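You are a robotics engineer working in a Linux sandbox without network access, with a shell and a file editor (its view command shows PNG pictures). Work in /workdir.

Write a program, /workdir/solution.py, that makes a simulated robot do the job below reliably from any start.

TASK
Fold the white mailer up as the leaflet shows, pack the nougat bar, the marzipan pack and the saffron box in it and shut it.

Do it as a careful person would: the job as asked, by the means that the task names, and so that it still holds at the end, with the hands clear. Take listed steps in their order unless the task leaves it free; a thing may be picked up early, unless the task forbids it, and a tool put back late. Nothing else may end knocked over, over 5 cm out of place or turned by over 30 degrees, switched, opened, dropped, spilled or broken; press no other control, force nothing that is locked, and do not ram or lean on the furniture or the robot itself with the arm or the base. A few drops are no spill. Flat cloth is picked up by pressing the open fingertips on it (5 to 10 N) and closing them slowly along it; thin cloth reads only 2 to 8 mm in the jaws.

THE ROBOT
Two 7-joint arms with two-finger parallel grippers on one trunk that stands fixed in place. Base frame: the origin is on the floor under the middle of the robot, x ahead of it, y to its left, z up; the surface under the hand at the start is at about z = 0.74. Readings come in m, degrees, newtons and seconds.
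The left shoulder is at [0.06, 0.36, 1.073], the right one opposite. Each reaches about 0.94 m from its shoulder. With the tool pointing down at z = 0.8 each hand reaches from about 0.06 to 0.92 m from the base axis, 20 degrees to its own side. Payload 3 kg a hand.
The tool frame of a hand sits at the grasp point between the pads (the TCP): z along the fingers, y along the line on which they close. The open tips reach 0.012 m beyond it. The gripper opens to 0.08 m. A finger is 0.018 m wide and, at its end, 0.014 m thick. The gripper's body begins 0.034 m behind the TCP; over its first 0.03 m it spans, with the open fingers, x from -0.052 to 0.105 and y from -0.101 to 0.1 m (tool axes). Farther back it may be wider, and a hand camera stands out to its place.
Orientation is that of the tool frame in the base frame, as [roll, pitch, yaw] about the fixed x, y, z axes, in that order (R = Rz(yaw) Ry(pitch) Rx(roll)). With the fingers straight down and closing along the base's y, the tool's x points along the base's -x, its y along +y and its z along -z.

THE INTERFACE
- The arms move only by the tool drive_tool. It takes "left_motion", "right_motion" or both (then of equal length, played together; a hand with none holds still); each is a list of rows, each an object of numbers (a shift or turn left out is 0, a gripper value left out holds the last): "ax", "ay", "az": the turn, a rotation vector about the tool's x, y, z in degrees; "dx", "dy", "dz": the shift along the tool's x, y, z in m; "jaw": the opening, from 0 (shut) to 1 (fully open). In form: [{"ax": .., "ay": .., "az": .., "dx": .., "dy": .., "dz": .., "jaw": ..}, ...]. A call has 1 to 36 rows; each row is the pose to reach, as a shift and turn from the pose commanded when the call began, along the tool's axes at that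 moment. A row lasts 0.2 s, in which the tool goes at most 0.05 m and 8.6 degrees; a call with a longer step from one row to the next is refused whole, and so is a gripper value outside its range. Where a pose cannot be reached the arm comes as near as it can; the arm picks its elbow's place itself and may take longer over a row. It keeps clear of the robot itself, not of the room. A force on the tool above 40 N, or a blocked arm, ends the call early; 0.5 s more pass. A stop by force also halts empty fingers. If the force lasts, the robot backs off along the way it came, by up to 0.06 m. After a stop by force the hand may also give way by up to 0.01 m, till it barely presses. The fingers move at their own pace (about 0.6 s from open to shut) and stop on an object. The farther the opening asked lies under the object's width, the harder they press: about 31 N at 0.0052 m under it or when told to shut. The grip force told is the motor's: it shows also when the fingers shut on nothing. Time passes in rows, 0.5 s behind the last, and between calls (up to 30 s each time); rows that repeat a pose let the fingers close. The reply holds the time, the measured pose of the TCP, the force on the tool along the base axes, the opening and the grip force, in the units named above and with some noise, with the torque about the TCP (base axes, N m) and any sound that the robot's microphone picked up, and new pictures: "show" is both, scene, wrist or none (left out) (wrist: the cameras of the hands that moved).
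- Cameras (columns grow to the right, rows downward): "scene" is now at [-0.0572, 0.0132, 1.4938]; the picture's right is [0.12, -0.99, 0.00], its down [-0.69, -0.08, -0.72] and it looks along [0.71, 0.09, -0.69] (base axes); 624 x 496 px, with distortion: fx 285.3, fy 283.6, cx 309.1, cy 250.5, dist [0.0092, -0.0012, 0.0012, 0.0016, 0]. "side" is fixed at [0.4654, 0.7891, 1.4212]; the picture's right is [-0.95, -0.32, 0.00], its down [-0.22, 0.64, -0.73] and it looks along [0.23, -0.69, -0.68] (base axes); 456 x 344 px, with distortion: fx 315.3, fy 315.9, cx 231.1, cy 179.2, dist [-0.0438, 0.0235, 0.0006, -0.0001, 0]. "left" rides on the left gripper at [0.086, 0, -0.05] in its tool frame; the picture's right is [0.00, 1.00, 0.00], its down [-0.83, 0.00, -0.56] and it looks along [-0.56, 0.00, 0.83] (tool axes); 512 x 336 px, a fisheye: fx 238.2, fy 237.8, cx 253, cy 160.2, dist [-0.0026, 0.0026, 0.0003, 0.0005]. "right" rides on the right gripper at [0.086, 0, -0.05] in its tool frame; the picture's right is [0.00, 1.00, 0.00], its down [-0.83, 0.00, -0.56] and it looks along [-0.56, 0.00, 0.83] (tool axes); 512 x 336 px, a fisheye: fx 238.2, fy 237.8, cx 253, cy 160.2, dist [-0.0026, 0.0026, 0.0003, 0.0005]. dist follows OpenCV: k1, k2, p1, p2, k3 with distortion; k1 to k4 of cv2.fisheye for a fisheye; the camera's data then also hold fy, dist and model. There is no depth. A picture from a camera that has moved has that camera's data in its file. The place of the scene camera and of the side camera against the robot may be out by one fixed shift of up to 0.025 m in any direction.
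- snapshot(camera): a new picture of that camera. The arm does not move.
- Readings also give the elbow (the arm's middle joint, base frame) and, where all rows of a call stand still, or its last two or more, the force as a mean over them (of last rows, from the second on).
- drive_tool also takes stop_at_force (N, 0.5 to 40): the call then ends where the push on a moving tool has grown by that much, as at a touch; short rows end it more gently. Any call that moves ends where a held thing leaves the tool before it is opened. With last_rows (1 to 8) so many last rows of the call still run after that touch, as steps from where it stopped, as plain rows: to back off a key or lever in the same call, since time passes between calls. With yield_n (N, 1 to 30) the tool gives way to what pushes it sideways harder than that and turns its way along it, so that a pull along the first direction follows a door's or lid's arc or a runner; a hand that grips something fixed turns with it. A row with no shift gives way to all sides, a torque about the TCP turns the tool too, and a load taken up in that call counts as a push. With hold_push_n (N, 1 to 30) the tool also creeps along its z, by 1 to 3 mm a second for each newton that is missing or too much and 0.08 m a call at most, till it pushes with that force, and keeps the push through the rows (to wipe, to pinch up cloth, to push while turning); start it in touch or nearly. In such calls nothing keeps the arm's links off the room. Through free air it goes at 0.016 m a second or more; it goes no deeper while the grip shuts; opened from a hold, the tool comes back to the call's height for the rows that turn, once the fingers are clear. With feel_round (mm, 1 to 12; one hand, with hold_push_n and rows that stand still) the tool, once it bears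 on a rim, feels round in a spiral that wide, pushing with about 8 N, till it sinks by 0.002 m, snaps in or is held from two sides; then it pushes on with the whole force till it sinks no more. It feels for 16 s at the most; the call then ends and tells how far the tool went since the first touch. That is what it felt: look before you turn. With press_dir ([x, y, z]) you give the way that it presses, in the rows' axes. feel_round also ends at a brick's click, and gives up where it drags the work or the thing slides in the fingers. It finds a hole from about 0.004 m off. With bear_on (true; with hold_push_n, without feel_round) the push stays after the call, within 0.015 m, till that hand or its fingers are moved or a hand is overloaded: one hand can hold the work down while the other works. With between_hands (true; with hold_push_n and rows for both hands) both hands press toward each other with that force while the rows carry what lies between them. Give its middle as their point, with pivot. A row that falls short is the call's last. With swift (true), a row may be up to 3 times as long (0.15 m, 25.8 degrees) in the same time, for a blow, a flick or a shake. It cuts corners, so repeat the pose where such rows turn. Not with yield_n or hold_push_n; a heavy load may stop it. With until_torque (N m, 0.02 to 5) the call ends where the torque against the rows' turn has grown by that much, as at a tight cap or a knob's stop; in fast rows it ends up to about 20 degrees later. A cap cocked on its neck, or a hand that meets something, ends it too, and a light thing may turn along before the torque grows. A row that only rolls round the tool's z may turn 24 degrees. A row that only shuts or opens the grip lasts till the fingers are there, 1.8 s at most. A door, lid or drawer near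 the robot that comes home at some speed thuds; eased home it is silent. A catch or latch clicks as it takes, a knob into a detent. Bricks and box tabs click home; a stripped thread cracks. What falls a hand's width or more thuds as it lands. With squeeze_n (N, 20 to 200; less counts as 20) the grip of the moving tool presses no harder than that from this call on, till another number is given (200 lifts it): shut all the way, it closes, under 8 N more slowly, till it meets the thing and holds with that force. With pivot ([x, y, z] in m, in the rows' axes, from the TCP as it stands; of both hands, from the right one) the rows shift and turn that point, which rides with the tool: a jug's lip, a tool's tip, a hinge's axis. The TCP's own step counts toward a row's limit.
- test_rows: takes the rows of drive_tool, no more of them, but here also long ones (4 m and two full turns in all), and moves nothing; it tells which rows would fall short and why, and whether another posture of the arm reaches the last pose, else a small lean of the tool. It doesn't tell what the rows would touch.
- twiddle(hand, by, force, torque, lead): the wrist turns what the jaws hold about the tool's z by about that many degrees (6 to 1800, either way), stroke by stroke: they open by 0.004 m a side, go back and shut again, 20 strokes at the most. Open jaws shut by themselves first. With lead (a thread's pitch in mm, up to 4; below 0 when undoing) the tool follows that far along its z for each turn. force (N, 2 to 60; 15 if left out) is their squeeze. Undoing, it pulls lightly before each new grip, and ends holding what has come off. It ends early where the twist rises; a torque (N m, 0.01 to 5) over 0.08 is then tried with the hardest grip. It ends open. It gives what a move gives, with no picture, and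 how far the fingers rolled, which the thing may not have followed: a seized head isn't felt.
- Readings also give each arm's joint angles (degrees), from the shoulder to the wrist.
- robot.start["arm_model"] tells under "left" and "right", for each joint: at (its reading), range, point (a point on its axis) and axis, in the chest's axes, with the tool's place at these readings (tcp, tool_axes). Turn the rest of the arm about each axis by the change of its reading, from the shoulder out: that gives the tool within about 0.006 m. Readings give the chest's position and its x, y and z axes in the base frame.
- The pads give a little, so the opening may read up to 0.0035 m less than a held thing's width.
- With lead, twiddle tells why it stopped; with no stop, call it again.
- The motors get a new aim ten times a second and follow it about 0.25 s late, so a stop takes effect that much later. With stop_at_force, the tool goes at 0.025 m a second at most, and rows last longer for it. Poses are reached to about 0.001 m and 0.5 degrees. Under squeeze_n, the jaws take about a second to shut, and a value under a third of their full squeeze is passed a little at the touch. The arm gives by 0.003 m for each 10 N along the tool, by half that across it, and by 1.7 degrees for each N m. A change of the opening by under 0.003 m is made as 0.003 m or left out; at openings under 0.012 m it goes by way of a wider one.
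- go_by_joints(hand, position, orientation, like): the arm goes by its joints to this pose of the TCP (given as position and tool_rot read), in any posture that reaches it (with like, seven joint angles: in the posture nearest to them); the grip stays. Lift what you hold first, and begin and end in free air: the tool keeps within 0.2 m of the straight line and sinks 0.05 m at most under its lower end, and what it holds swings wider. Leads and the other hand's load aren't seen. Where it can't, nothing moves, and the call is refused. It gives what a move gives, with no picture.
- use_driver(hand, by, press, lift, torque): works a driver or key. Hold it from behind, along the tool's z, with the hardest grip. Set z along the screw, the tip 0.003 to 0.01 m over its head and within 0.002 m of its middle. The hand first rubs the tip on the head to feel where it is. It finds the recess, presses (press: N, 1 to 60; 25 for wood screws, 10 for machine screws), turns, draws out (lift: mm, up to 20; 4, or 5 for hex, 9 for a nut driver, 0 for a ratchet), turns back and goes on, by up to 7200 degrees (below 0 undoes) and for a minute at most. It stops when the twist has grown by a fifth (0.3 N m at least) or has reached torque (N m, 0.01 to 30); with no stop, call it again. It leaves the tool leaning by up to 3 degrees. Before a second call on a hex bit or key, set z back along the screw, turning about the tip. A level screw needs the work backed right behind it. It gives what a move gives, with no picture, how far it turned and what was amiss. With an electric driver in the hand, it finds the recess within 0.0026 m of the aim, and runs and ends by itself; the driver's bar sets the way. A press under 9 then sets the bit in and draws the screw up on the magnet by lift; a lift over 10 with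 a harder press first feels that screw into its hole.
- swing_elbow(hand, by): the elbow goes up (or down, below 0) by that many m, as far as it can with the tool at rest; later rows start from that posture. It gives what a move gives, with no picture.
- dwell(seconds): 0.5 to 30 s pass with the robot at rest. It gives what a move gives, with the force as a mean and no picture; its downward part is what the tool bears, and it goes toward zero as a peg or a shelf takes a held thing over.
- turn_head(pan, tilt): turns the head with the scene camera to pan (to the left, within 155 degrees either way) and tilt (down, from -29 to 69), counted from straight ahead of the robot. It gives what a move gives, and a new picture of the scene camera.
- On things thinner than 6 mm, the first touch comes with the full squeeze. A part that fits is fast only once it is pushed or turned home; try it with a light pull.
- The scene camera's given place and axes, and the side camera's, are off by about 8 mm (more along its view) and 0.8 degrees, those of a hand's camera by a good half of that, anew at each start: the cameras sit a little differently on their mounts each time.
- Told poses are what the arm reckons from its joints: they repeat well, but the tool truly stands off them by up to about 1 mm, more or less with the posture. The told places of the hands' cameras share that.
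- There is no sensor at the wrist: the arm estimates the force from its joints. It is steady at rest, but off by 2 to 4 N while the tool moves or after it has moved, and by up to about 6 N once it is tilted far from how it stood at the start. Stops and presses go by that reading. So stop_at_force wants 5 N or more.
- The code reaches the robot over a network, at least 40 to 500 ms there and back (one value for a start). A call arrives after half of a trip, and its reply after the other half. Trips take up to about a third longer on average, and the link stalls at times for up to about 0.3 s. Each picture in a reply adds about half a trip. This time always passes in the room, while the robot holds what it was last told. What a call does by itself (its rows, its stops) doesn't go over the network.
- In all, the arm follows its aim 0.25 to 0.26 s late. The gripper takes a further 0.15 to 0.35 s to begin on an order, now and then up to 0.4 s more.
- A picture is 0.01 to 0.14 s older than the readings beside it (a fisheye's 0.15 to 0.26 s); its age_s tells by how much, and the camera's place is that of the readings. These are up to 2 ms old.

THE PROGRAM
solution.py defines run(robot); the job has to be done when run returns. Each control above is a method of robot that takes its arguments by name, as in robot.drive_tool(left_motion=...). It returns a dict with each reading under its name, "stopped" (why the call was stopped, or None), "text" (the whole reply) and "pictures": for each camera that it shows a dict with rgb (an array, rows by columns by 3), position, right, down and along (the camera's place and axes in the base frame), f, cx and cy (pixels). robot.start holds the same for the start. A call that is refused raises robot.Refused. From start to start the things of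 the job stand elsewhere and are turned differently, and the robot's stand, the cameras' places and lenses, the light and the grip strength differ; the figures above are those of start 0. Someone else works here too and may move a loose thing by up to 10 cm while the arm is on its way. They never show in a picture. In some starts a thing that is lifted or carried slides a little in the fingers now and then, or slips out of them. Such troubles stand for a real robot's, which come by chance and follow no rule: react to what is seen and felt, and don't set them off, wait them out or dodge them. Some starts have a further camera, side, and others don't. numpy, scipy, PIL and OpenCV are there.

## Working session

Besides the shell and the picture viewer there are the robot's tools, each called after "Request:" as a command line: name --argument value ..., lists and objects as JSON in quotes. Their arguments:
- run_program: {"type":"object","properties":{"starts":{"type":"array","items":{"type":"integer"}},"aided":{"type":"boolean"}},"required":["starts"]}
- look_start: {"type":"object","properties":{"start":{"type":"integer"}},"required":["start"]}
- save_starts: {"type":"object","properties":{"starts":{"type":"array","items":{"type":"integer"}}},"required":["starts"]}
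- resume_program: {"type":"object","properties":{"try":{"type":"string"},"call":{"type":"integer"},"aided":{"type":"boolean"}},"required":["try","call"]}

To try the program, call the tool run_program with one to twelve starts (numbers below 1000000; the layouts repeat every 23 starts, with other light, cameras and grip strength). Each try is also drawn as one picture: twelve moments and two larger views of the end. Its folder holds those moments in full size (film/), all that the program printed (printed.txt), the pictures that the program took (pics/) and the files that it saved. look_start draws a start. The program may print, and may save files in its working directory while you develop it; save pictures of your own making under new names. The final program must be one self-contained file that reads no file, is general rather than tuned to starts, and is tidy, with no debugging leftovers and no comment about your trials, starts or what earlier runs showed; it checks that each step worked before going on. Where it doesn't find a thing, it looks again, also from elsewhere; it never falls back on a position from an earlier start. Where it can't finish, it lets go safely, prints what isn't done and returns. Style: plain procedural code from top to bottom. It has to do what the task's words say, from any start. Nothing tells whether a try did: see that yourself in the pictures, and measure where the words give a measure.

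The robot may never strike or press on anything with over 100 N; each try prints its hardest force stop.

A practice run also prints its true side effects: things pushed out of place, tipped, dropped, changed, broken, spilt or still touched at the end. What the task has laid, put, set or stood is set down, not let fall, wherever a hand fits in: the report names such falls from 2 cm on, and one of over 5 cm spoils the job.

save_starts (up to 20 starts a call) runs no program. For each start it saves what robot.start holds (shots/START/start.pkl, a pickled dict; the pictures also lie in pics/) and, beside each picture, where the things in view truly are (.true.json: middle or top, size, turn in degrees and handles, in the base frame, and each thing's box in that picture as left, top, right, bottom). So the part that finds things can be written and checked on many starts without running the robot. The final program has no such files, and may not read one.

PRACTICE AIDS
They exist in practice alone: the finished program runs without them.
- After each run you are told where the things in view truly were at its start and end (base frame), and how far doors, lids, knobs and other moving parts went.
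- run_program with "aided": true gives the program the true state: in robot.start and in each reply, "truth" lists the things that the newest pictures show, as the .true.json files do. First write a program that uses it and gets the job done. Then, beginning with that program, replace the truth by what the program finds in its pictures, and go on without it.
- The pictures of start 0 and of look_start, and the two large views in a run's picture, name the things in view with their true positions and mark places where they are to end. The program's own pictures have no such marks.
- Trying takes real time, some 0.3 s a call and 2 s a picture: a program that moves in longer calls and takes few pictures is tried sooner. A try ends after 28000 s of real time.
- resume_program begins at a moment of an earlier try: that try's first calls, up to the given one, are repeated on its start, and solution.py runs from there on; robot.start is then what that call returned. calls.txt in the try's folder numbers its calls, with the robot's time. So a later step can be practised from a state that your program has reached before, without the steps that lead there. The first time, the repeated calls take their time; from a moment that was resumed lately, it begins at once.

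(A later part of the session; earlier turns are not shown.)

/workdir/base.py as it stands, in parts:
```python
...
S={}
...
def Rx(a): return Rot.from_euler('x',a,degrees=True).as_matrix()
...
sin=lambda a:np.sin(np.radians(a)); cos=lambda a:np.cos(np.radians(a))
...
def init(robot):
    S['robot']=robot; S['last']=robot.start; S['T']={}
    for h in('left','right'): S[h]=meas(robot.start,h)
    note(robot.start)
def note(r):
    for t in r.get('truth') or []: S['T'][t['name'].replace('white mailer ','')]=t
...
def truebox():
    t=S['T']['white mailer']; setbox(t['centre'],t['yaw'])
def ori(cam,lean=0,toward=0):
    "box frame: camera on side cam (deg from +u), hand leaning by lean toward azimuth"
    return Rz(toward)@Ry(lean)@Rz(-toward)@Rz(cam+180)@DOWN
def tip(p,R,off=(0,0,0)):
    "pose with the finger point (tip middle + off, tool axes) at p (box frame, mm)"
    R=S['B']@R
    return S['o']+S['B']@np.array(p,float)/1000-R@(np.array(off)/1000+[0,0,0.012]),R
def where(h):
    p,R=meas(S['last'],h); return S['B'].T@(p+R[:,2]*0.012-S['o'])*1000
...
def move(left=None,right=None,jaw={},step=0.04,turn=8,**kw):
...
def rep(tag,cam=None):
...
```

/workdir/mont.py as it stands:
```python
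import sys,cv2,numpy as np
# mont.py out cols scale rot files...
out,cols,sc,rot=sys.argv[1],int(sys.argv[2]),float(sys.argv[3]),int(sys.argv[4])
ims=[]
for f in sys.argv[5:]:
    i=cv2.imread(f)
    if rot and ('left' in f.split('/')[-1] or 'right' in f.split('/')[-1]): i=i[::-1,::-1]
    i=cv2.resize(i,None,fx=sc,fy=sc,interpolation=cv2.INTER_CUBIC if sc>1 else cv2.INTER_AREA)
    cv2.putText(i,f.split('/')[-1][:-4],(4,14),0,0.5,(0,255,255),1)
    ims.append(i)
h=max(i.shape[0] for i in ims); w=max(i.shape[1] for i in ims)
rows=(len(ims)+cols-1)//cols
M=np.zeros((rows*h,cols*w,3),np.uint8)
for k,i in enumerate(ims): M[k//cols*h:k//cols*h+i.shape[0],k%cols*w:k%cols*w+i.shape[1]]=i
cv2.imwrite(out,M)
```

Request:
resume_program --try "014_start2" --call 6 --aided true

```text
start 2: the program crashed; ended at 73 s after 42 calls; force stops 1, the hardest at 40 N; side effects: parcel front is still touched; picture: runs/015_start2/film.png
truly, at the start (base frame, m): white mailer middle [0.589, 0.194, 0.741], turned -89.0 degrees; nougat bar middle [0.673, -0.262, 0.754], turned -85.0 degrees; white mailer inside top [0.593, 0.194, 0.743], turned -89.0 degrees; marzipan pack middle [0.588, -0.269, 0.755], turned -85.0 degrees; saffron box middle [0.503, -0.277, 0.754], turned -85.0 degrees; goods tray middle [0.588, -0.269, 0.746], turned -85.0 degrees; white mailer front wall middle [0.5, 0.192, 0.741], turned to 0.0 degrees (shut 90.0, open 0.0); white mailer right outer wall middle [0.592, 0.062, 0.741], turned to -0.0 degrees (shut 90.0, open 0.0); white mailer right front ear middle [0.503, 0.072, 0.741], turned to -0.0 degrees (shut 90.0, open 0.0); white mailer back wall middle [0.68, 0.196, 0.741], turned to -0.0 degrees (shut 90.0, open 0.0);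 white mailer right wall top middle [0.593, 0.026, 0.741], turned to 0.0 degrees (shut 90.0, open 0.0); white mailer right back ear middle [0.681, 0.076, 0.741], turned to 0.0 degrees (shut 90.0, open 0.0); white mailer left outer wall middle [0.587, 0.326, 0.741], turned to -0.0 degrees (shut 90.0, open 0.0); white mailer left front ear middle [0.498, 0.313, 0.741], turned to -0.0 degrees (shut 90.0, open 0.0); white mailer right inner wall middle [0.594, -0.011, 0.741], turned to 0.0 degrees (shut 90.0, open 0.0); white mailer left back ear middle [0.676, 0.316, 0.741], turned to 0.0 degrees (shut 90.0, open 0.0)
truly, at the end (base frame, m): white mailer middle [0.478, 0.194, 0.742], turned -88.0 degrees; nougat bar middle [0.673, -0.262, 0.754], turned -85.0 degrees; white mailer inside top [0.482, 0.194, 0.743], turned -88.0 degrees; marzipan pack middle [0.588, -0.269, 0.755], turned -85.0 degrees; saffron box middle [0.503, -0.277, 0.754], turned -85.0 degrees; white mailer front wall middle [0.429, 0.192, 0.774], turned to 103.0 degrees (shut 90.0, open 0.0); white mailer right front ear middle [0.434, 0.072, 0.773], turned to 0.0 degrees (shut 90.0, open 0.0); white mailer right outer wall middle [0.484, 0.062, 0.742], turned to 0.1 degrees (shut 90.0, open 0.0); white mailer back wall middle [0.568, 0.198, 0.742], turned to 0.0 degrees (shut 90.0, open 0.0); white mailer right wall top middle [0.485, 0.025, 0.742], turned to -0.0 degrees (shut 90.0, open 0.0); white mailer right back ear middle [0.572, 0.078, 0.742], turned to 0.1 degrees (shut 90.0, open 0.0); white mailer left front ear middle [0.424, 0.312, 0.773], turned to 0.0 degrees (shut 90.0, open 0.0); white mailer right inner wall middle [0.487, -0.011, 0.742], turned to 0.0 degrees (shut 90.0,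 open 0.0); white mailer left outer wall middle [0.473, 0.326, 0.742], turned to 0.0 degrees (shut 90.0, open 0.0); white mailer left inner wall middle [0.47, 0.399, 0.742], turned to 0.0 degrees (shut 90.0, open 0.0); white mailer left wall top middle [0.471, 0.363, 0.742], turned to -0.0 degrees (shut 90.0, open 0.0)
truly, parts that move: white mailer front wall turns from 90 (shut) to 0 (open) degrees: 0 at the start, 0 to 107.7 on the way, 103 at the end; white mailer right outer wall turns from 90 (shut) to 0 (open) degrees: -0 at the start, -0 to 0.8 on the way, 0.1 at the end; white mailer right front ear turns from 90 (shut) to 0 (open) degrees: -0 at the start, -0 to -0 on the way, 0 at the end; white mailer back wall turns from 90 (shut) to 0 (open) degrees: -0 at the start, -0 to 4.8 on the way, 0 at the end; white mailer right wall top turns from 90 (shut) to 0 (open) degrees: 0 at the start, 0 to 0 on the way, -0 at the end; white mailer right back ear turns from 90 (shut) to 0 (open) degrees: 0 at the start, 0 to 0.1 on the way, 0.1 at the end; white mailer left outer wall turns from 90 (shut) to 0 (open) degrees: -0 at the start, -0 to 0.9 on the way, 0 at the end; white mailer left front ear turns from 90 (shut) to 0 (open) degrees: -0 at the start, -0 to -0 on the way, 0 at the end
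   (array([-1.,  2.,  2.]), -89.0, 0) BW=0 FW=75 LBE=0 LFE=0 LLW=0 LOW=1 LWT=-0 L=-0 RBE=0 RFE=0 ROW=1
  back30 t=44 l[-10.1  32.3   8.2] F[-2.  0. 13.] w0 r[  20.8 -109.3   19.1] F[-2. -0. -0.] w0
      (array([-1.,  2.,  1.]), -89.0, 0) BW=0 FW=36 LBE=0 LFE=0 LLW=0 LOW=1 LWT=-0 L=-0 RBE=0 RFE=0 ROW=1
free t=48 l[-200.7   30.1  200.6] F[ 0. -0. -1.] w0 r[  21.2 -180.1   59.8] F[-1. -0. -2.] w0
      (array([-1.,  2.,  2.]), -88.0, 0) FW=36 LBE=0 LFE=0 LIW=0 LLW=0 LOW=1 LWT=-0 RFE=0 RIW=0 ROW=1 RWT=-0
pre t=52 l[-199.3   31.4  200.6] F[-1.  1. -0.] w0 r[ 41.1 -99.1  31.6] F[-1.  0. -1.] w40
      (array([0., 0., 2.]), -88.0, 0) BW=0 FW=36 LFE=0 LIW=0 LOW=1 LWT=-0 RBE=0 RFE=0 RIW=0 ROW=1 RWT=-0
pinched t=54 l[-199.3   31.5  200.5] F[-1.  2. -0.] w0 r[ 41.  -98.6  31.1] F[-1.  1. -2.] w3
      (array([0., 0., 2.]), -88.0, 0) BW=0 FW=36 LFE=0 LIW=0 LOW=1 LWT=-0 RBE=0 RFE=0 RIW=0 ROW=1 RWT=-0
a90 t=56 l[-199.2   31.4  200.6] F[-1.  0.  1.] w0 r[ 40.5 -57.4  54. ] F[ 1. -1.  1.] w3
      (array([-1.,  2.,  2.]), -88.0, 1) BW=1 FW=87 LFE=0 LIW=0 LOW=0 LWT=-0 RBE=0 RFE=0 RIW=0 ROW=0 RWT=-0
 open50 t=60 l[-199.2   31.6  200.5] F[-1.  1.  0.] w0 r[ 40.4 -89.6  41. ] F[-1.  0. -2.] w48
      (array([-1.,  1.,  2.]), -88.0, 0) BW=-0 FW=42 LFE=0 LIW=0 LOW=0 LWT=-0 RBE=0 RFE=0 RIW=0 ROW=0 RWT=-0
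a110 t=64 l[-199.2   31.5  200.6] F[-1.  0. -1.] w0 r[ 40.5 -37.9  53.5] F[4. 1. 8.] w3
      (array([-1.,  2.,  1.]), -87.0, 0) BW=-0 FW=108 LBE=0 LFE=0 LIW=0 LOW=0 RBE=0 RFE=0 RIW=0 ROW=0 RWT=-0
 open70 t=68 l[-199.3   31.5  200.5] F[ 1.  1. -0.] w0 r[ 40.2 -75.3  51.9] F[-1.  1. -0.] w48
      (array([-1.,  3.,  2.]), -88.0, 0) BW=-0 FW=54 LFE=0 LIW=0 LOW=0 LWT=-0 RBE=0 RFE=0 RIW=0 ROW=0 RWT=-0
   ! ['stops so far: 1, the hardest at 40 N'] stopped in row 12 (right hand): the force on the tool passed its limit
Traceback (most recent call last):
  File "solution.py", line 98, in run
    move(right=[pin(b) for b in np.linspace(a,a1,int((a1-a)/6)+2)]); rep('a%d'%a1,'right')
    ~~~~^^^^^^^^^^^^^^^^^^^^^^^^^^^^^^^^^^^^^^^^^^^^^^^^^^^^^^^^^^^
  File "solution.py", line 54, in move
    if not r['stopped'] or 'stop_at_force' not in kw: raise RuntimeError('stopped')
                                                      ^^^^^^^^^^^^^^^^^^^^^^^^^^^^^
RuntimeError: stopped
```

```bash
cd /workdir; grep -o '^ *[a-z0-9]* t=\|FW=[-0-9]*' runs/015_start2/printed.txt | tr '\n' ' '; P=runs/015_start2; python3 mont.py m.png 3 1 1 $(ls $P/pics/*_right.png | tail -5) $(ls $P/film/* | tail -1)
```

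```text
hold t= FW=-0 r t= FW=-0 under t= FW=1 a30 t= FW=18 FW=3 a60 t= FW=45   back10 t= FW=20 a80 t= FW=75   back30 t= FW=36 free t= FW=36 pre t= FW=36 pinched t= FW=36 a90 t= FW=87  open50 t= FW=42 a110 t= FW=108  open70 t= FW=54 
```

View /workdir/m.png

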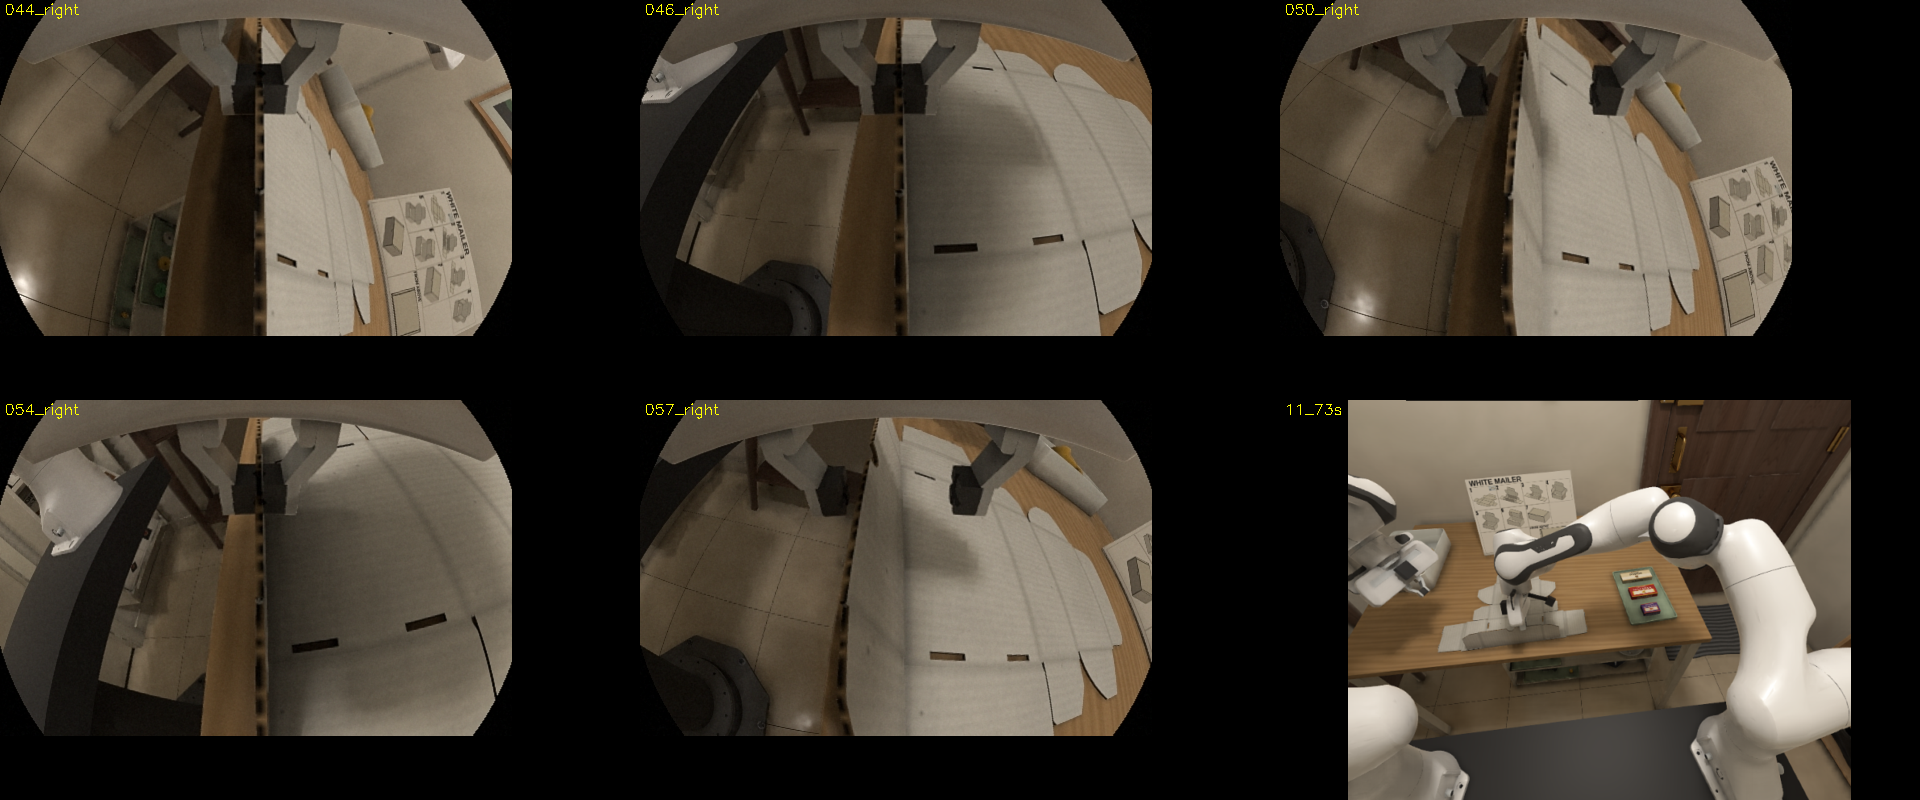

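```bash
cd /workdir
tail -n 8 runs/015_start2/calls.txt | tr '\n' ';'; grep free -A1 runs/015_start2/printed.txt | cut -c1-60
cat > t.py <<'E'
def ang(tag):
    q=S['robot'].snapshot(camera='right'); note(q); r=S['last']
    print(tag,'FW',S['T']['front wall']['now'],'ROW',S['T']['right outer wall']['now'],'RFE',S['T']['right front ear']['now'],'tilt',S['T']['white mailer']['tilt'],S['T']['white mailer']['centre'],np.round(where('right'),1),np.round(S['B'].T@r['right_ft_force']),np.round(S['B'].T@r['right_ft_torque'],2),r['right_grip_width'])
def run(robot):
    init(robot); note(robot.snapshot(camera='right')); truebox()
    def pin(a,r=52,dz=0):
        R=Rx(90-a)@ori(0); return tip([40,-56.5-r*cos(a),1.5+r*sin(a)+dz],R)
    def go(a,b,dz=0): move(right=[pin(x,dz=dz) for x in np.linspace(a,b,int(abs(b-a)/6)+2)[1:]])
    def grab(): move(right=pin(60),jaw={'right':0.6}); move(right=pin(60),jaw={'right':0},squeeze_n=30)
    def free(tag): move(right=pin(60),jaw={'right':0.6}); ang(tag)
    grab(); go(60,102); ang('102')
    robot.dwell(seconds=30); robot.dwell(seconds=30); go(102,60); free('after hold')
    grab()
    for k in range(5): go(60,102); go(102,60)
    free('after cycles')
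    grab(); go(60,100,2); a=100
    for b in (104,108,112,116,120,125,130):
        go(a,b,2+(b-100)*0.35); a=b; ang(str(b))
        if np.linalg.norm(S['last']['right_ft_force'])>14: break
    go(a,100,4); go(100,60); free('after over')
E
cat base.py t.py > solution.py
```

```text
41 61.3 s drive_tool;42 64.3 s drive_tool;43 64.3 s snapshot;44 66.5 s drive_tool;45 68.5 s drive_tool;46 68.5 s snapshot;47 69.9 s drive_tool;48 72.8 s drive_tool;free t=48 l[-200.7   30.1  200.6] F[ 0. -0. -1.] w0 r[  21.2
      (array([-1.,  2.,  2.]), -88.0, 0) FW=36 LBE=0 LFE=0 L
```

Request:
resume_program --try "015_start2" --call 45 --aided true

```text
start 2: the program ran to its end; ended at 178 s after 45 calls; force stops 0; side effects: none; picture: runs/016_start2/film.png
truly, at the start (base frame, m): white mailer middle [0.589, 0.194, 0.741], turned -89.0 degrees; nougat bar middle [0.673, -0.262, 0.754], turned -85.0 degrees; white mailer inside top [0.593, 0.194, 0.743], turned -89.0 degrees; marzipan pack middle [0.588, -0.269, 0.755], turned -85.0 degrees; saffron box middle [0.503, -0.277, 0.754], turned -85.0 degrees; goods tray middle [0.588, -0.269, 0.746], turned -85.0 degrees; white mailer front wall middle [0.5, 0.192, 0.741], turned to 0.0 degrees (shut 90.0, open 0.0); white mailer right outer wall middle [0.592, 0.062, 0.741], turned to -0.0 degrees (shut 90.0, open 0.0); white mailer right front ear middle [0.503, 0.072, 0.741], turned to -0.0 degrees (shut 90.0, open 0.0); white mailer back wall middle [0.68, 0.196, 0.741], turned to -0.0 degrees (shut 90.0, open 0.0); white mailer right wall top middle [0.593, 0.026, 0.741], turned to 0.0 degrees (shut 90.0, open 0.0); white mailer right back ear middle [0.681, 0.076, 0.741], turned to 0.0 degrees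 (shut 90.0, open 0.0); white mailer left outer wall middle [0.587, 0.326, 0.741], turned to -0.0 degrees (shut 90.0, open 0.0); white mailer left front ear middle [0.498, 0.313, 0.741], turned to -0.0 degrees (shut 90.0, open 0.0); white mailer right inner wall middle [0.594, -0.011, 0.741], turned to 0.0 degrees (shut 90.0, open 0.0); white mailer left back ear middle [0.676, 0.316, 0.741], turned to 0.0 degrees (shut 90.0, open 0.0)
truly, at the end (base frame, m): white mailer middle [0.461, 0.192, 0.742], turned -88.0 degrees; nougat bar middle [0.673, -0.262, 0.754], turned -85.0 degrees; white mailer inside top [0.465, 0.192, 0.743], turned -88.0 degrees; marzipan pack middle [0.588, -0.269, 0.755], turned -85.0 degrees; saffron box middle [0.503, -0.277, 0.754], turned -85.0 degrees; white mailer front wall middle [0.388, 0.19, 0.77], turned to 59.1 degrees (shut 90.0, open 0.0); white mailer right front ear middle [0.392, 0.07, 0.769], turned to 0.0 degrees (shut 90.0, open 0.0); white mailer right outer wall middle [0.465, 0.06, 0.742], turned to 0.1 degrees (shut 90.0, open 0.0); white mailer left front ear middle [0.385, 0.31, 0.769], turned to 0.0 degrees (shut 90.0, open 0.0); white mailer right wall top middle [0.466, 0.023, 0.742], turned to -0.0 degrees (shut 90.0, open 0.0); white mailer back wall middle [0.551, 0.195, 0.742], turned to -0.0 degrees (shut 90.0, open 0.0); white mailer right inner wall middle [0.467, -0.013, 0.742], turned to 0.0 degrees (shut 90.0, open 0.0); white mailer left outer wall middle [0.457, 0.324, 0.742], turned to 0.0 degrees (shut 90.0, open 0.0); white mailer right back ear middle [0.553, 0.075, 0.742], turned to 0.1 degrees (shut 90.0, open 0.0); white mailer left inner wall middle [0.455, 0.397, 0.742], turned to -0.0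 degrees (shut 90.0, open 0.0); white mailer left wall top middle [0.456, 0.361, 0.742], turned to -0.0 degrees (shut 90.0, open 0.0)
truly, parts that move: white mailer front wall turns from 90 (shut) to 0 (open) degrees: 0 at the start, 0 to 124.7 on the way, 59.1 at the end; white mailer right outer wall turns from 90 (shut) to 0 (open) degrees: -0 at the start, -0 to 0.8 on the way, 0.1 at the end; white mailer right front ear turns from 90 (shut) to 0 (open) degrees: -0 at the start, -0 to -0 on the way, 0 at the end; white mailer back wall turns from 90 (shut) to 0 (open) degrees: -0 at the start, -0 to 4.8 on the way, -0 at the end; white mailer right wall top turns from 90 (shut) to 0 (open) degrees: 0 at the start, 0 to 0 on the way, -0 at the end; white mailer right back ear turns from 90 (shut) to 0 (open) degrees: 0 at the start, 0 to 0.1 on the way, 0.1 at the end; white mailer left outer wall turns from 90 (shut) to 0 (open) degrees: -0 at the start, -0 to 0.9 on the way, 0 at the end; white mailer left front ear turns from 90 (shut) to 0 (open) degrees: -0 at the start, -0 to -0 on the way, 0 at the end
102 FW 101.6 ROW 0.2 RFE 0.0 tilt 0 [0.461, 0.192, 0.741] [ 40.4 -44.4  53.8] [2. 1. 9.] [-0.22 -0.16  0.04] 0.0027
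after hold FW 56.8 ROW 0.1 RFE 0.0 tilt 0 [0.462, 0.193, 0.742] [ 39.9 -81.4  44.8] [-0.  0. -0.] [-0.02  0.07 -0.04] 0.0475
after cycles FW 56.8 ROW 0.1 RFE 0.0 tilt 0 [0.461, 0.192, 0.742] [ 40.7 -81.7  46.6] [-0.  1. -1.] [ 0.03  0.2  -0.09] 0.0477
104 FW 103.1 ROW 0.1 RFE 0.0 tilt 0 [0.46, 0.192, 0.742] [ 40.4 -43.5  53.9] [1. 1. 1.] [ 0.08 -0.08 -0.16] 0.0027
108 FW 106.1 ROW 0.1 RFE 0.0 tilt 1 [0.46, 0.192, 0.742] [ 40.5 -40.4  54.5] [ 1. -1.  0.] [ 0.19 -0.08 -0.07] 0.0027
112 FW 109.6 ROW 0.1 RFE 0.0 tilt 1 [0.46, 0.191, 0.743] [ 40.5 -37.2  54.3] [ 2. -0.  1.] [ 0.15  0.33 -0.24] 0.0027
116 FW 112.7 ROW 0.1 RFE 0.0 tilt 2 [0.46, 0.191, 0.744] [ 40.4 -33.8  54.3] [ 1. -1.  1.] [ 0.25  0.09 -0.31] 0.0027
120 FW 116.3 ROW 0.1 RFE 0.0 tilt 3 [0.46, 0.192, 0.744] [ 39.7 -30.1  54.1] [ 2.  0. -0.] [ 0.14  0.08 -0.2 ] 0.0027
125 FW 120.4 ROW 0.1 RFE 0.0 tilt 4 [0.459, 0.192, 0.745] [ 39.8 -26.4  53.4] [1. 1. 1.] [0.21 0.06 0.01] 0.0027
130 FW 124.7 ROW 0.1 RFE 0.0 tilt 4 [0.458, 0.192, 0.746] [ 40.2 -23.6  51.7] [ 1. -0. -0.] [ 0.14  0.01 -0.14] 0.0027
after over FW 59.1 ROW 0.1 RFE 0.0 tilt 0 [0.461, 0.192, 0.742] [ 40.3 -81.9  44.7] [-0.  0. -1.] [ 0.07  0.1  -0.08] 0.0478
```

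```bash
cd /workdir; cat > t.py <<'E'
def ang(tag):
    q=S['robot'].snapshot(camera='right'); note(q); r=S['last']
    print(tag,'FW',S['T']['front wall']['now'],'ROW',S['T']['right outer wall']['now'],'RFE',S['T']['right front ear']['now'],'tilt',S['T']['white mailer']['tilt'],S['T']['white mailer']['centre'],np.round(where('right'),1),np.round(S['B'].T@r['right_ft_force']),np.round(S['B'].T@r['right_ft_torque'],2),r['right_grip_width'])
def run(robot):
    init(robot); note(robot.snapshot(camera='right')); truebox()
    move(right=tip([40,-100,120],ori(0,20,-90)),jaw={'right':0.6})
    RL=ori(90,30,90)
    move(left=tip([-60,100,80],RL),jaw={'left':1}); move(left=tip([-60,100,15],RL)); move(left=tip([-60,100,4],RL),step=0.004); rep('hold','left')
    RR=ori(0,10,-90)
    def arc(a,r=52): return tip([50,-56.5-r*cos(a)-2*sin(a),1.5+r*sin(a)-2*cos(a)],RR,(0,13,0))
    if arc(90)[0][0]>tip([50,-58,53],RR)[0][0]:
        def arc(a,r=52): return tip([50,-56.5-r*cos(a)-2*sin(a),1.5+r*sin(a)-2*cos(a)],RR,(0,-13,0))
    move(right=tip([50,-130,100],RR),jaw={'right':0}); move(right=arc(40))
    a=40
    for a1 in (130,145,155,162,168):
        move(right=[arc(b) for b in np.linspace(a,a1-5,22)]); move(right=arc(a1),step=0.001); ang('a%d'%a1)
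        big=np.linalg.norm(S['last']['right_ft_force'])>14
        a=50
        move(right=[arc(b) for b in np.linspace(a1,a,22)]); ang(' back')
        if big: break
E
cat base.py t.py > solution.py
```

```text
(no output)
```

Request:
resume_program --try "015_start2" --call 45 --aided true

```text
start 2: the program ran to its end; ended at 111 s after 23 calls; force stops 0; side effects: parcel back is still touched; parcel left back ear is still touched; picture: runs/017_start2/film.png
truly, at the start (base frame, m): white mailer middle [0.589, 0.194, 0.741], turned -89.0 degrees; nougat bar middle [0.673, -0.262, 0.754], turned -85.0 degrees; white mailer inside top [0.593, 0.194, 0.743], turned -89.0 degrees; marzipan pack middle [0.588, -0.269, 0.755], turned -85.0 degrees; saffron box middle [0.503, -0.277, 0.754], turned -85.0 degrees; goods tray middle [0.588, -0.269, 0.746], turned -85.0 degrees; white mailer front wall middle [0.5, 0.192, 0.741], turned to 0.0 degrees (shut 90.0, open 0.0); white mailer right outer wall middle [0.592, 0.062, 0.741], turned to -0.0 degrees (shut 90.0, open 0.0); white mailer right front ear middle [0.503, 0.072, 0.741], turned to -0.0 degrees (shut 90.0, open 0.0); white mailer back wall middle [0.68, 0.196, 0.741], turned to -0.0 degrees (shut 90.0, open 0.0); white mailer right wall top middle [0.593, 0.026, 0.741], turned to 0.0 degrees (shut 90.0, open 0.0); white mailer right back ear middle [0.681, 0.076, 0.741], turned to 0.0 degrees (shut 90.0, open 0.0); white mailer left outer wall middle [0.587, 0.326, 0.741], turned to -0.0 degrees (shut 90.0, open 0.0); white mailer left front ear middle [0.498, 0.313, 0.741], turned to -0.0 degrees (shut 90.0, open 0.0); white mailer right inner wall middle [0.594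, -0.011, 0.741], turned to 0.0 degrees (shut 90.0, open 0.0); white mailer left back ear middle [0.676, 0.316, 0.741], turned to 0.0 degrees (shut 90.0, open 0.0)
truly, at the end (base frame, m): white mailer middle [0.462, 0.193, 0.742], turned -88.0 degrees; nougat bar middle [0.673, -0.262, 0.754], turned -85.0 degrees; white mailer inside top [0.466, 0.193, 0.743], turned -88.0 degrees; marzipan pack middle [0.588, -0.269, 0.755], turned -85.0 degrees; saffron box middle [0.503, -0.277, 0.754], turned -85.0 degrees; white mailer back wall middle [0.552, 0.196, 0.741], turned to 0.0 degrees (shut 90.0, open 0.0); white mailer left back ear middle [0.545, 0.316, 0.741], turned to 0.0 degrees (shut 90.0, open 0.0); white mailer front wall middle [0.401, 0.19, 0.775], turned to 83.2 degrees (shut 90.0, open 0.0); white mailer right front ear middle [0.404, 0.07, 0.773], turned to -6.0 degrees (shut 90.0, open 0.0); white mailer left lid wing middle [0.635, 0.312, 0.742], turned to 0.4 degrees (shut 90.0, open 0.0); white mailer lid middle [0.64, 0.2, 0.742], turned to 0.0 degrees (shut 90.0, open 0.0); white mailer left outer wall middle [0.456, 0.324, 0.742], turned to 0.0 degrees (shut 90.0, open 0.0); white mailer right outer wall middle [0.467, 0.061, 0.742], turned to 0.0 degrees (shut 90.0, open 0.0); white mailer left wall top middle [0.454, 0.361, 0.742], turned to -0.0 degrees (shut 90.0, open 0.0); white mailer tuck flap middle [0.725, 0.204, 0.742], turned to -0.0 degrees (shut 90.0, open 0.0); white mailer right wall top middle [0.469, 0.024, 0.742], turned to 0.0 degrees (shut 90.0, open 0.0)
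truly, parts that move: white mailer front wall turns from 90 (shut) to 0 (open) degrees: 0 at the start, 0 to 145.4 on the way, 83.2 at the end; white mailer right outer wall turns from 90 (shut) to 0 (open) degrees: -0 at the start, -0 to 0.3 on the way, 0 at the end; white mailer right front ear turns from 90 (shut) to 0 (open) degrees: -0 at the start, -17.8 to -0 on the way, -6 at the end; white mailer back wall turns from 90 (shut) to 0 (open) degrees: -0 at the start, -0 to 0.3 on the way, 0 at the end; white mailer right wall top turns from 90 (shut) to 0 (open) degrees: 0 at the start, 0 to 0 on the way, 0 at the end; white mailer right back ear turns from 90 (shut) to 0 (open) degrees: 0 at the start, 0 to 0.1 on the way, 0.1 at the end; white mailer left outer wall turns from 90 (shut) to 0 (open) degrees: -0 at the start, -0 to 0.2 on the way, 0 at the end; white mailer left front ear turns from 90 (shut) to 0 (open) degrees: -0 at the start, -17.8 to -0 on the way, -17.8 at the end
hold t=74 l[-59.7 100.2   7.6] F[-3. -4.  9.] w80 r[ 39.8 -98.9 118.8] F[-0. -1. -2.] w48
      (array([0., 0., 2.]), -88.0, 0) BW=-0 FW=54 LBE=0 LIW=0 LLW=0 LOW=0 LWT=-0 L=0 RBE=0 RFE=0 TF=0
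a130 FW 128.3 ROW 0.3 RFE 0.0 tilt 0 [0.461, 0.193, 0.742] [ 50.7 -38.4  38.7] [-0. -4.  1.] [-0.05  0.05  0.05] 0.0
 back FW 68.2 ROW 0.3 RFE 0.0 tilt 0 [0.461, 0.193, 0.742] [  50.4 -104.2   36.3] [-1.  1.  1.] [-0.07  0.2   0.05] 0.0
a145 FW 140.6 ROW 0.0 RFE -7.1 tilt 0 [0.461, 0.192, 0.741] [ 50.6 -29.2  31.2] [ 2. -6.  7.] [ 0.12  0.28 -0.09] 0.0
 back FW 78.0 ROW 0.0 RFE -1.2 tilt 0 [0.461, 0.192, 0.742] [  50.4 -104.1   35.9] [ 0.  1. -0.] [-0.09  0.29  0.04] 0.0
a155 FW 145.4 ROW 0.0 RFE -17.8 tilt 0 [0.462, 0.193, 0.741] [ 50.2 -25.1  27.2] [  4. -10.  13.] [ 0.16 -0.06  0.15] 0.0
 back FW 83.2 ROW 0.0 RFE -6.0 tilt 0 [0.462, 0.193, 0.742] [  50.6 -104.6   36.4] [ 0. -0. -0.] [-0.09  0.18 -0.01] 0.0
```

```bash
cd /workdir && ls && cat base.py && cat t.py
```

```text
base.py
geo.py
m.png
m2.png
m_left.png
m_scene.png
mont.py
pics
rect.py
runs
shots
solution.py
start0
summ.py
t.py
top.py
import numpy as np, cv2, json
from scipy.spatial.transform import Rotation as Rot
S={}
np.set_printoptions(precision=4,suppress=True,linewidth=200)
def Rz(a): return Rot.from_euler('z',a,degrees=True).as_matrix()
def Ry(a): return Rot.from_euler('y',a,degrees=True).as_matrix()
def Rx(a): return Rot.from_euler('x',a,degrees=True).as_matrix()
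DOWN=np.diag([-1.,1,-1])
sin=lambda a:np.sin(np.radians(a)); cos=lambda a:np.cos(np.radians(a))
def meas(r,h): return np.array(r[h+'_position'],float),Rot.from_euler('xyz',r[h+'_tool_rot'],degrees=True).as_matrix()
def init(robot):
    S['robot']=robot; S['last']=robot.start; S['T']={}
    for h in('left','right'): S[h]=meas(robot.start,h)
    note(robot.start)
def note(r):
    for t in r.get('truth') or []: S['T'][t['name'].replace('white mailer ','')]=t
def setbox(c,yaw): S['o']=np.array([c[0],c[1],0.74]); S['B']=Rz(yaw)
def truebox():
    t=S['T']['white mailer']; setbox(t['centre'],t['yaw'])
def ori(cam,lean=0,toward=0):
    "box frame: camera on side cam (deg from +u), hand leaning by lean toward azimuth"
    return Rz(toward)@Ry(lean)@Rz(-toward)@Rz(cam+180)@DOWN
def tip(p,R,off=(0,0,0)):
    "pose with the finger point (tip middle + off, tool axes) at p (box frame, mm)"
    R=S['B']@R
    return S['o']+S['B']@np.array(p,float)/1000-R@(np.array(off)/1000+[0,0,0.012]),R
def where(h):
    p,R=meas(S['last'],h); return S['B'].T@(p+R[:,2]*0.012-S['o'])*1000
def nsteps(a,b,step=0.04,turn=8):
    return int(np.ceil(max(np.linalg.norm(b[0]-a[0])/step,np.degrees(Rot.from_matrix(a[1].T@b[1]).magnitude())/turn,1)))
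def lerp(a,b,t):
    return a[0]+(b[0]-a[0])*t, a[1]@Rot.from_rotvec(Rot.from_matrix(a[1].T@b[1]).as_rotvec()*t).as_matrix()
def row(c,p,jaw=None):
    d=c[1].T@(p[0]-c[0]); a=Rot.from_matrix(c[1].T@p[1]).as_rotvec(degrees=True)
    r=dict(dx=float(d[0]),dy=float(d[1]),dz=float(d[2]),ax=float(a[0]),ay=float(a[1]),az=float(a[2]))
    if jaw is not None: r['jaw']=float(jaw)
    return r
def move(left=None,right=None,jaw={},step=0.04,turn=8,**kw):
    W={h:(p if isinstance(p,list) else [p]) for h,p in(('left',left),('right',right)) if p is not None}
    P={h:[] for h in W}; A={h:S[h] for h in W}
    for k in range(max(len(w) for w in W.values())):
        T={h:W[h][min(k,len(W[h])-1)] for h in W}; T={h:(np.array(p[0],float),p[1]) for h,p in T.items()}
        n=max(nsteps(A[h],T[h],step,turn) for h in T)
        for h in T: P[h]+=[lerp(A[h],T[h],(i+1)/n) for i in range(n)]
        A=T
    n=len(P[list(P)[0]])
    for i0 in range(0,n,36):
        m={h+'_motion':[row(S[h],p,jaw.get(h)) for p in P[h][i0:i0+36]] for h in P}
        r=S['robot'].drive_tool(**m,**kw); S['last']=r; note(r)
        extra=[l for l in r['text'].split('\n') if not l.startswith(('clock','left_','right_','chest','head','left joints','right joints'))]
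        if extra: print('   !',[e[:160] for e in extra if e!=r['stopped']] or '',(r['stopped'] or '')[:70])
        if r['stopped'] or 'out of reach' in r['text']:
            for h in P: S[h]=meas(r,h)
            if not r['stopped'] or 'stop_at_force' not in kw: raise RuntimeError('stopped')
            return r
        for h in P:
            S[h]=P[h][i0:i0+36][-1]
            e=np.linalg.norm(meas(r,h)[0]-S[h][0])
            if e>0.006: print('   off',h,round(e,4))
    return r
def ab(n): return ''.join(w[0] for w in n.split()).upper()
def rep(tag,cam=None):
    r=S['last']; s=tag+' t=%.0f'%r['clock']
    for h in('left','right'): s+=' %s%s F%s w%.0f'%(h[0],np.round(where(h),1),np.round(S['B'].T@r[h+'_ft_force'],0),r[h+'_grip_width']*1000)
    print(s)
    seen={}
    for c in (cam or '').split():
        q=S['robot'].snapshot(camera=c); note(q)
        for t in q.get('truth') or []: seen[t['name'].replace('white mailer ','')]=t
    if seen:
        b=seen.get('white mailer')
        print('     ',b and (np.round(S['B'].T@(np.array(b['centre'])-S['o'])*1000),b['yaw'],b['tilt']),' '.join('%s=%.0f'%(ab(n),t['now']) for n,t in sorted(seen.items()) if 'now' in t))
def ang(tag):
    q=S['robot'].snapshot(camera='right'); note(q); r=S['last']
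    print(tag,'FW',S['T']['front wall']['now'],'ROW',S['T']['right outer wall']['now'],'RFE',S['T']['right front ear']['now'],'tilt',S['T']['white mailer']['tilt'],S['T']['white mailer']['centre'],np.round(where('right'),1),np.round(S['B'].T@r['right_ft_force']),np.round(S['B'].T@r['right_ft_torque'],2),r['right_grip_width'])
def run(robot):
    init(robot); note(robot.snapshot(camera='right')); truebox()
    move(right=tip([40,-100,120],ori(0,20,-90)),jaw={'right':0.6})
    RL=ori(90,30,90)
    move(left=tip([-60,100,80],RL),jaw={'left':1}); move(left=tip([-60,100,15],RL)); move(left=tip([-60,100,4],RL),step=0.004); rep('hold','left')
    RR=ori(0,10,-90)
    def arc(a,r=52): return tip([50,-56.5-r*cos(a)-2*sin(a),1.5+r*sin(a)-2*cos(a)],RR,(0,13,0))
    if arc(90)[0][0]>tip([50,-58,53],RR)[0][0]:
        def arc(a,r=52): return tip([50,-56.5-r*cos(a)-2*sin(a),1.5+r*sin(a)-2*cos(a)],RR,(0,-13,0))
    move(right=tip([50,-130,100],RR),jaw={'right':0}); move(right=arc(40))
    a=40
    for a1 in (130,145,155,162,168):
        move(right=[arc(b) for b in np.linspace(a,a1-5,22)]); move(right=arc(a1),step=0.001); ang('a%d'%a1)
        big=np.linalg.norm(S['last']['right_ft_force'])>14
        a=50
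        move(right=[arc(b) for b in np.linspace(a1,a,22)]); ang(' back')
        if big: break
```

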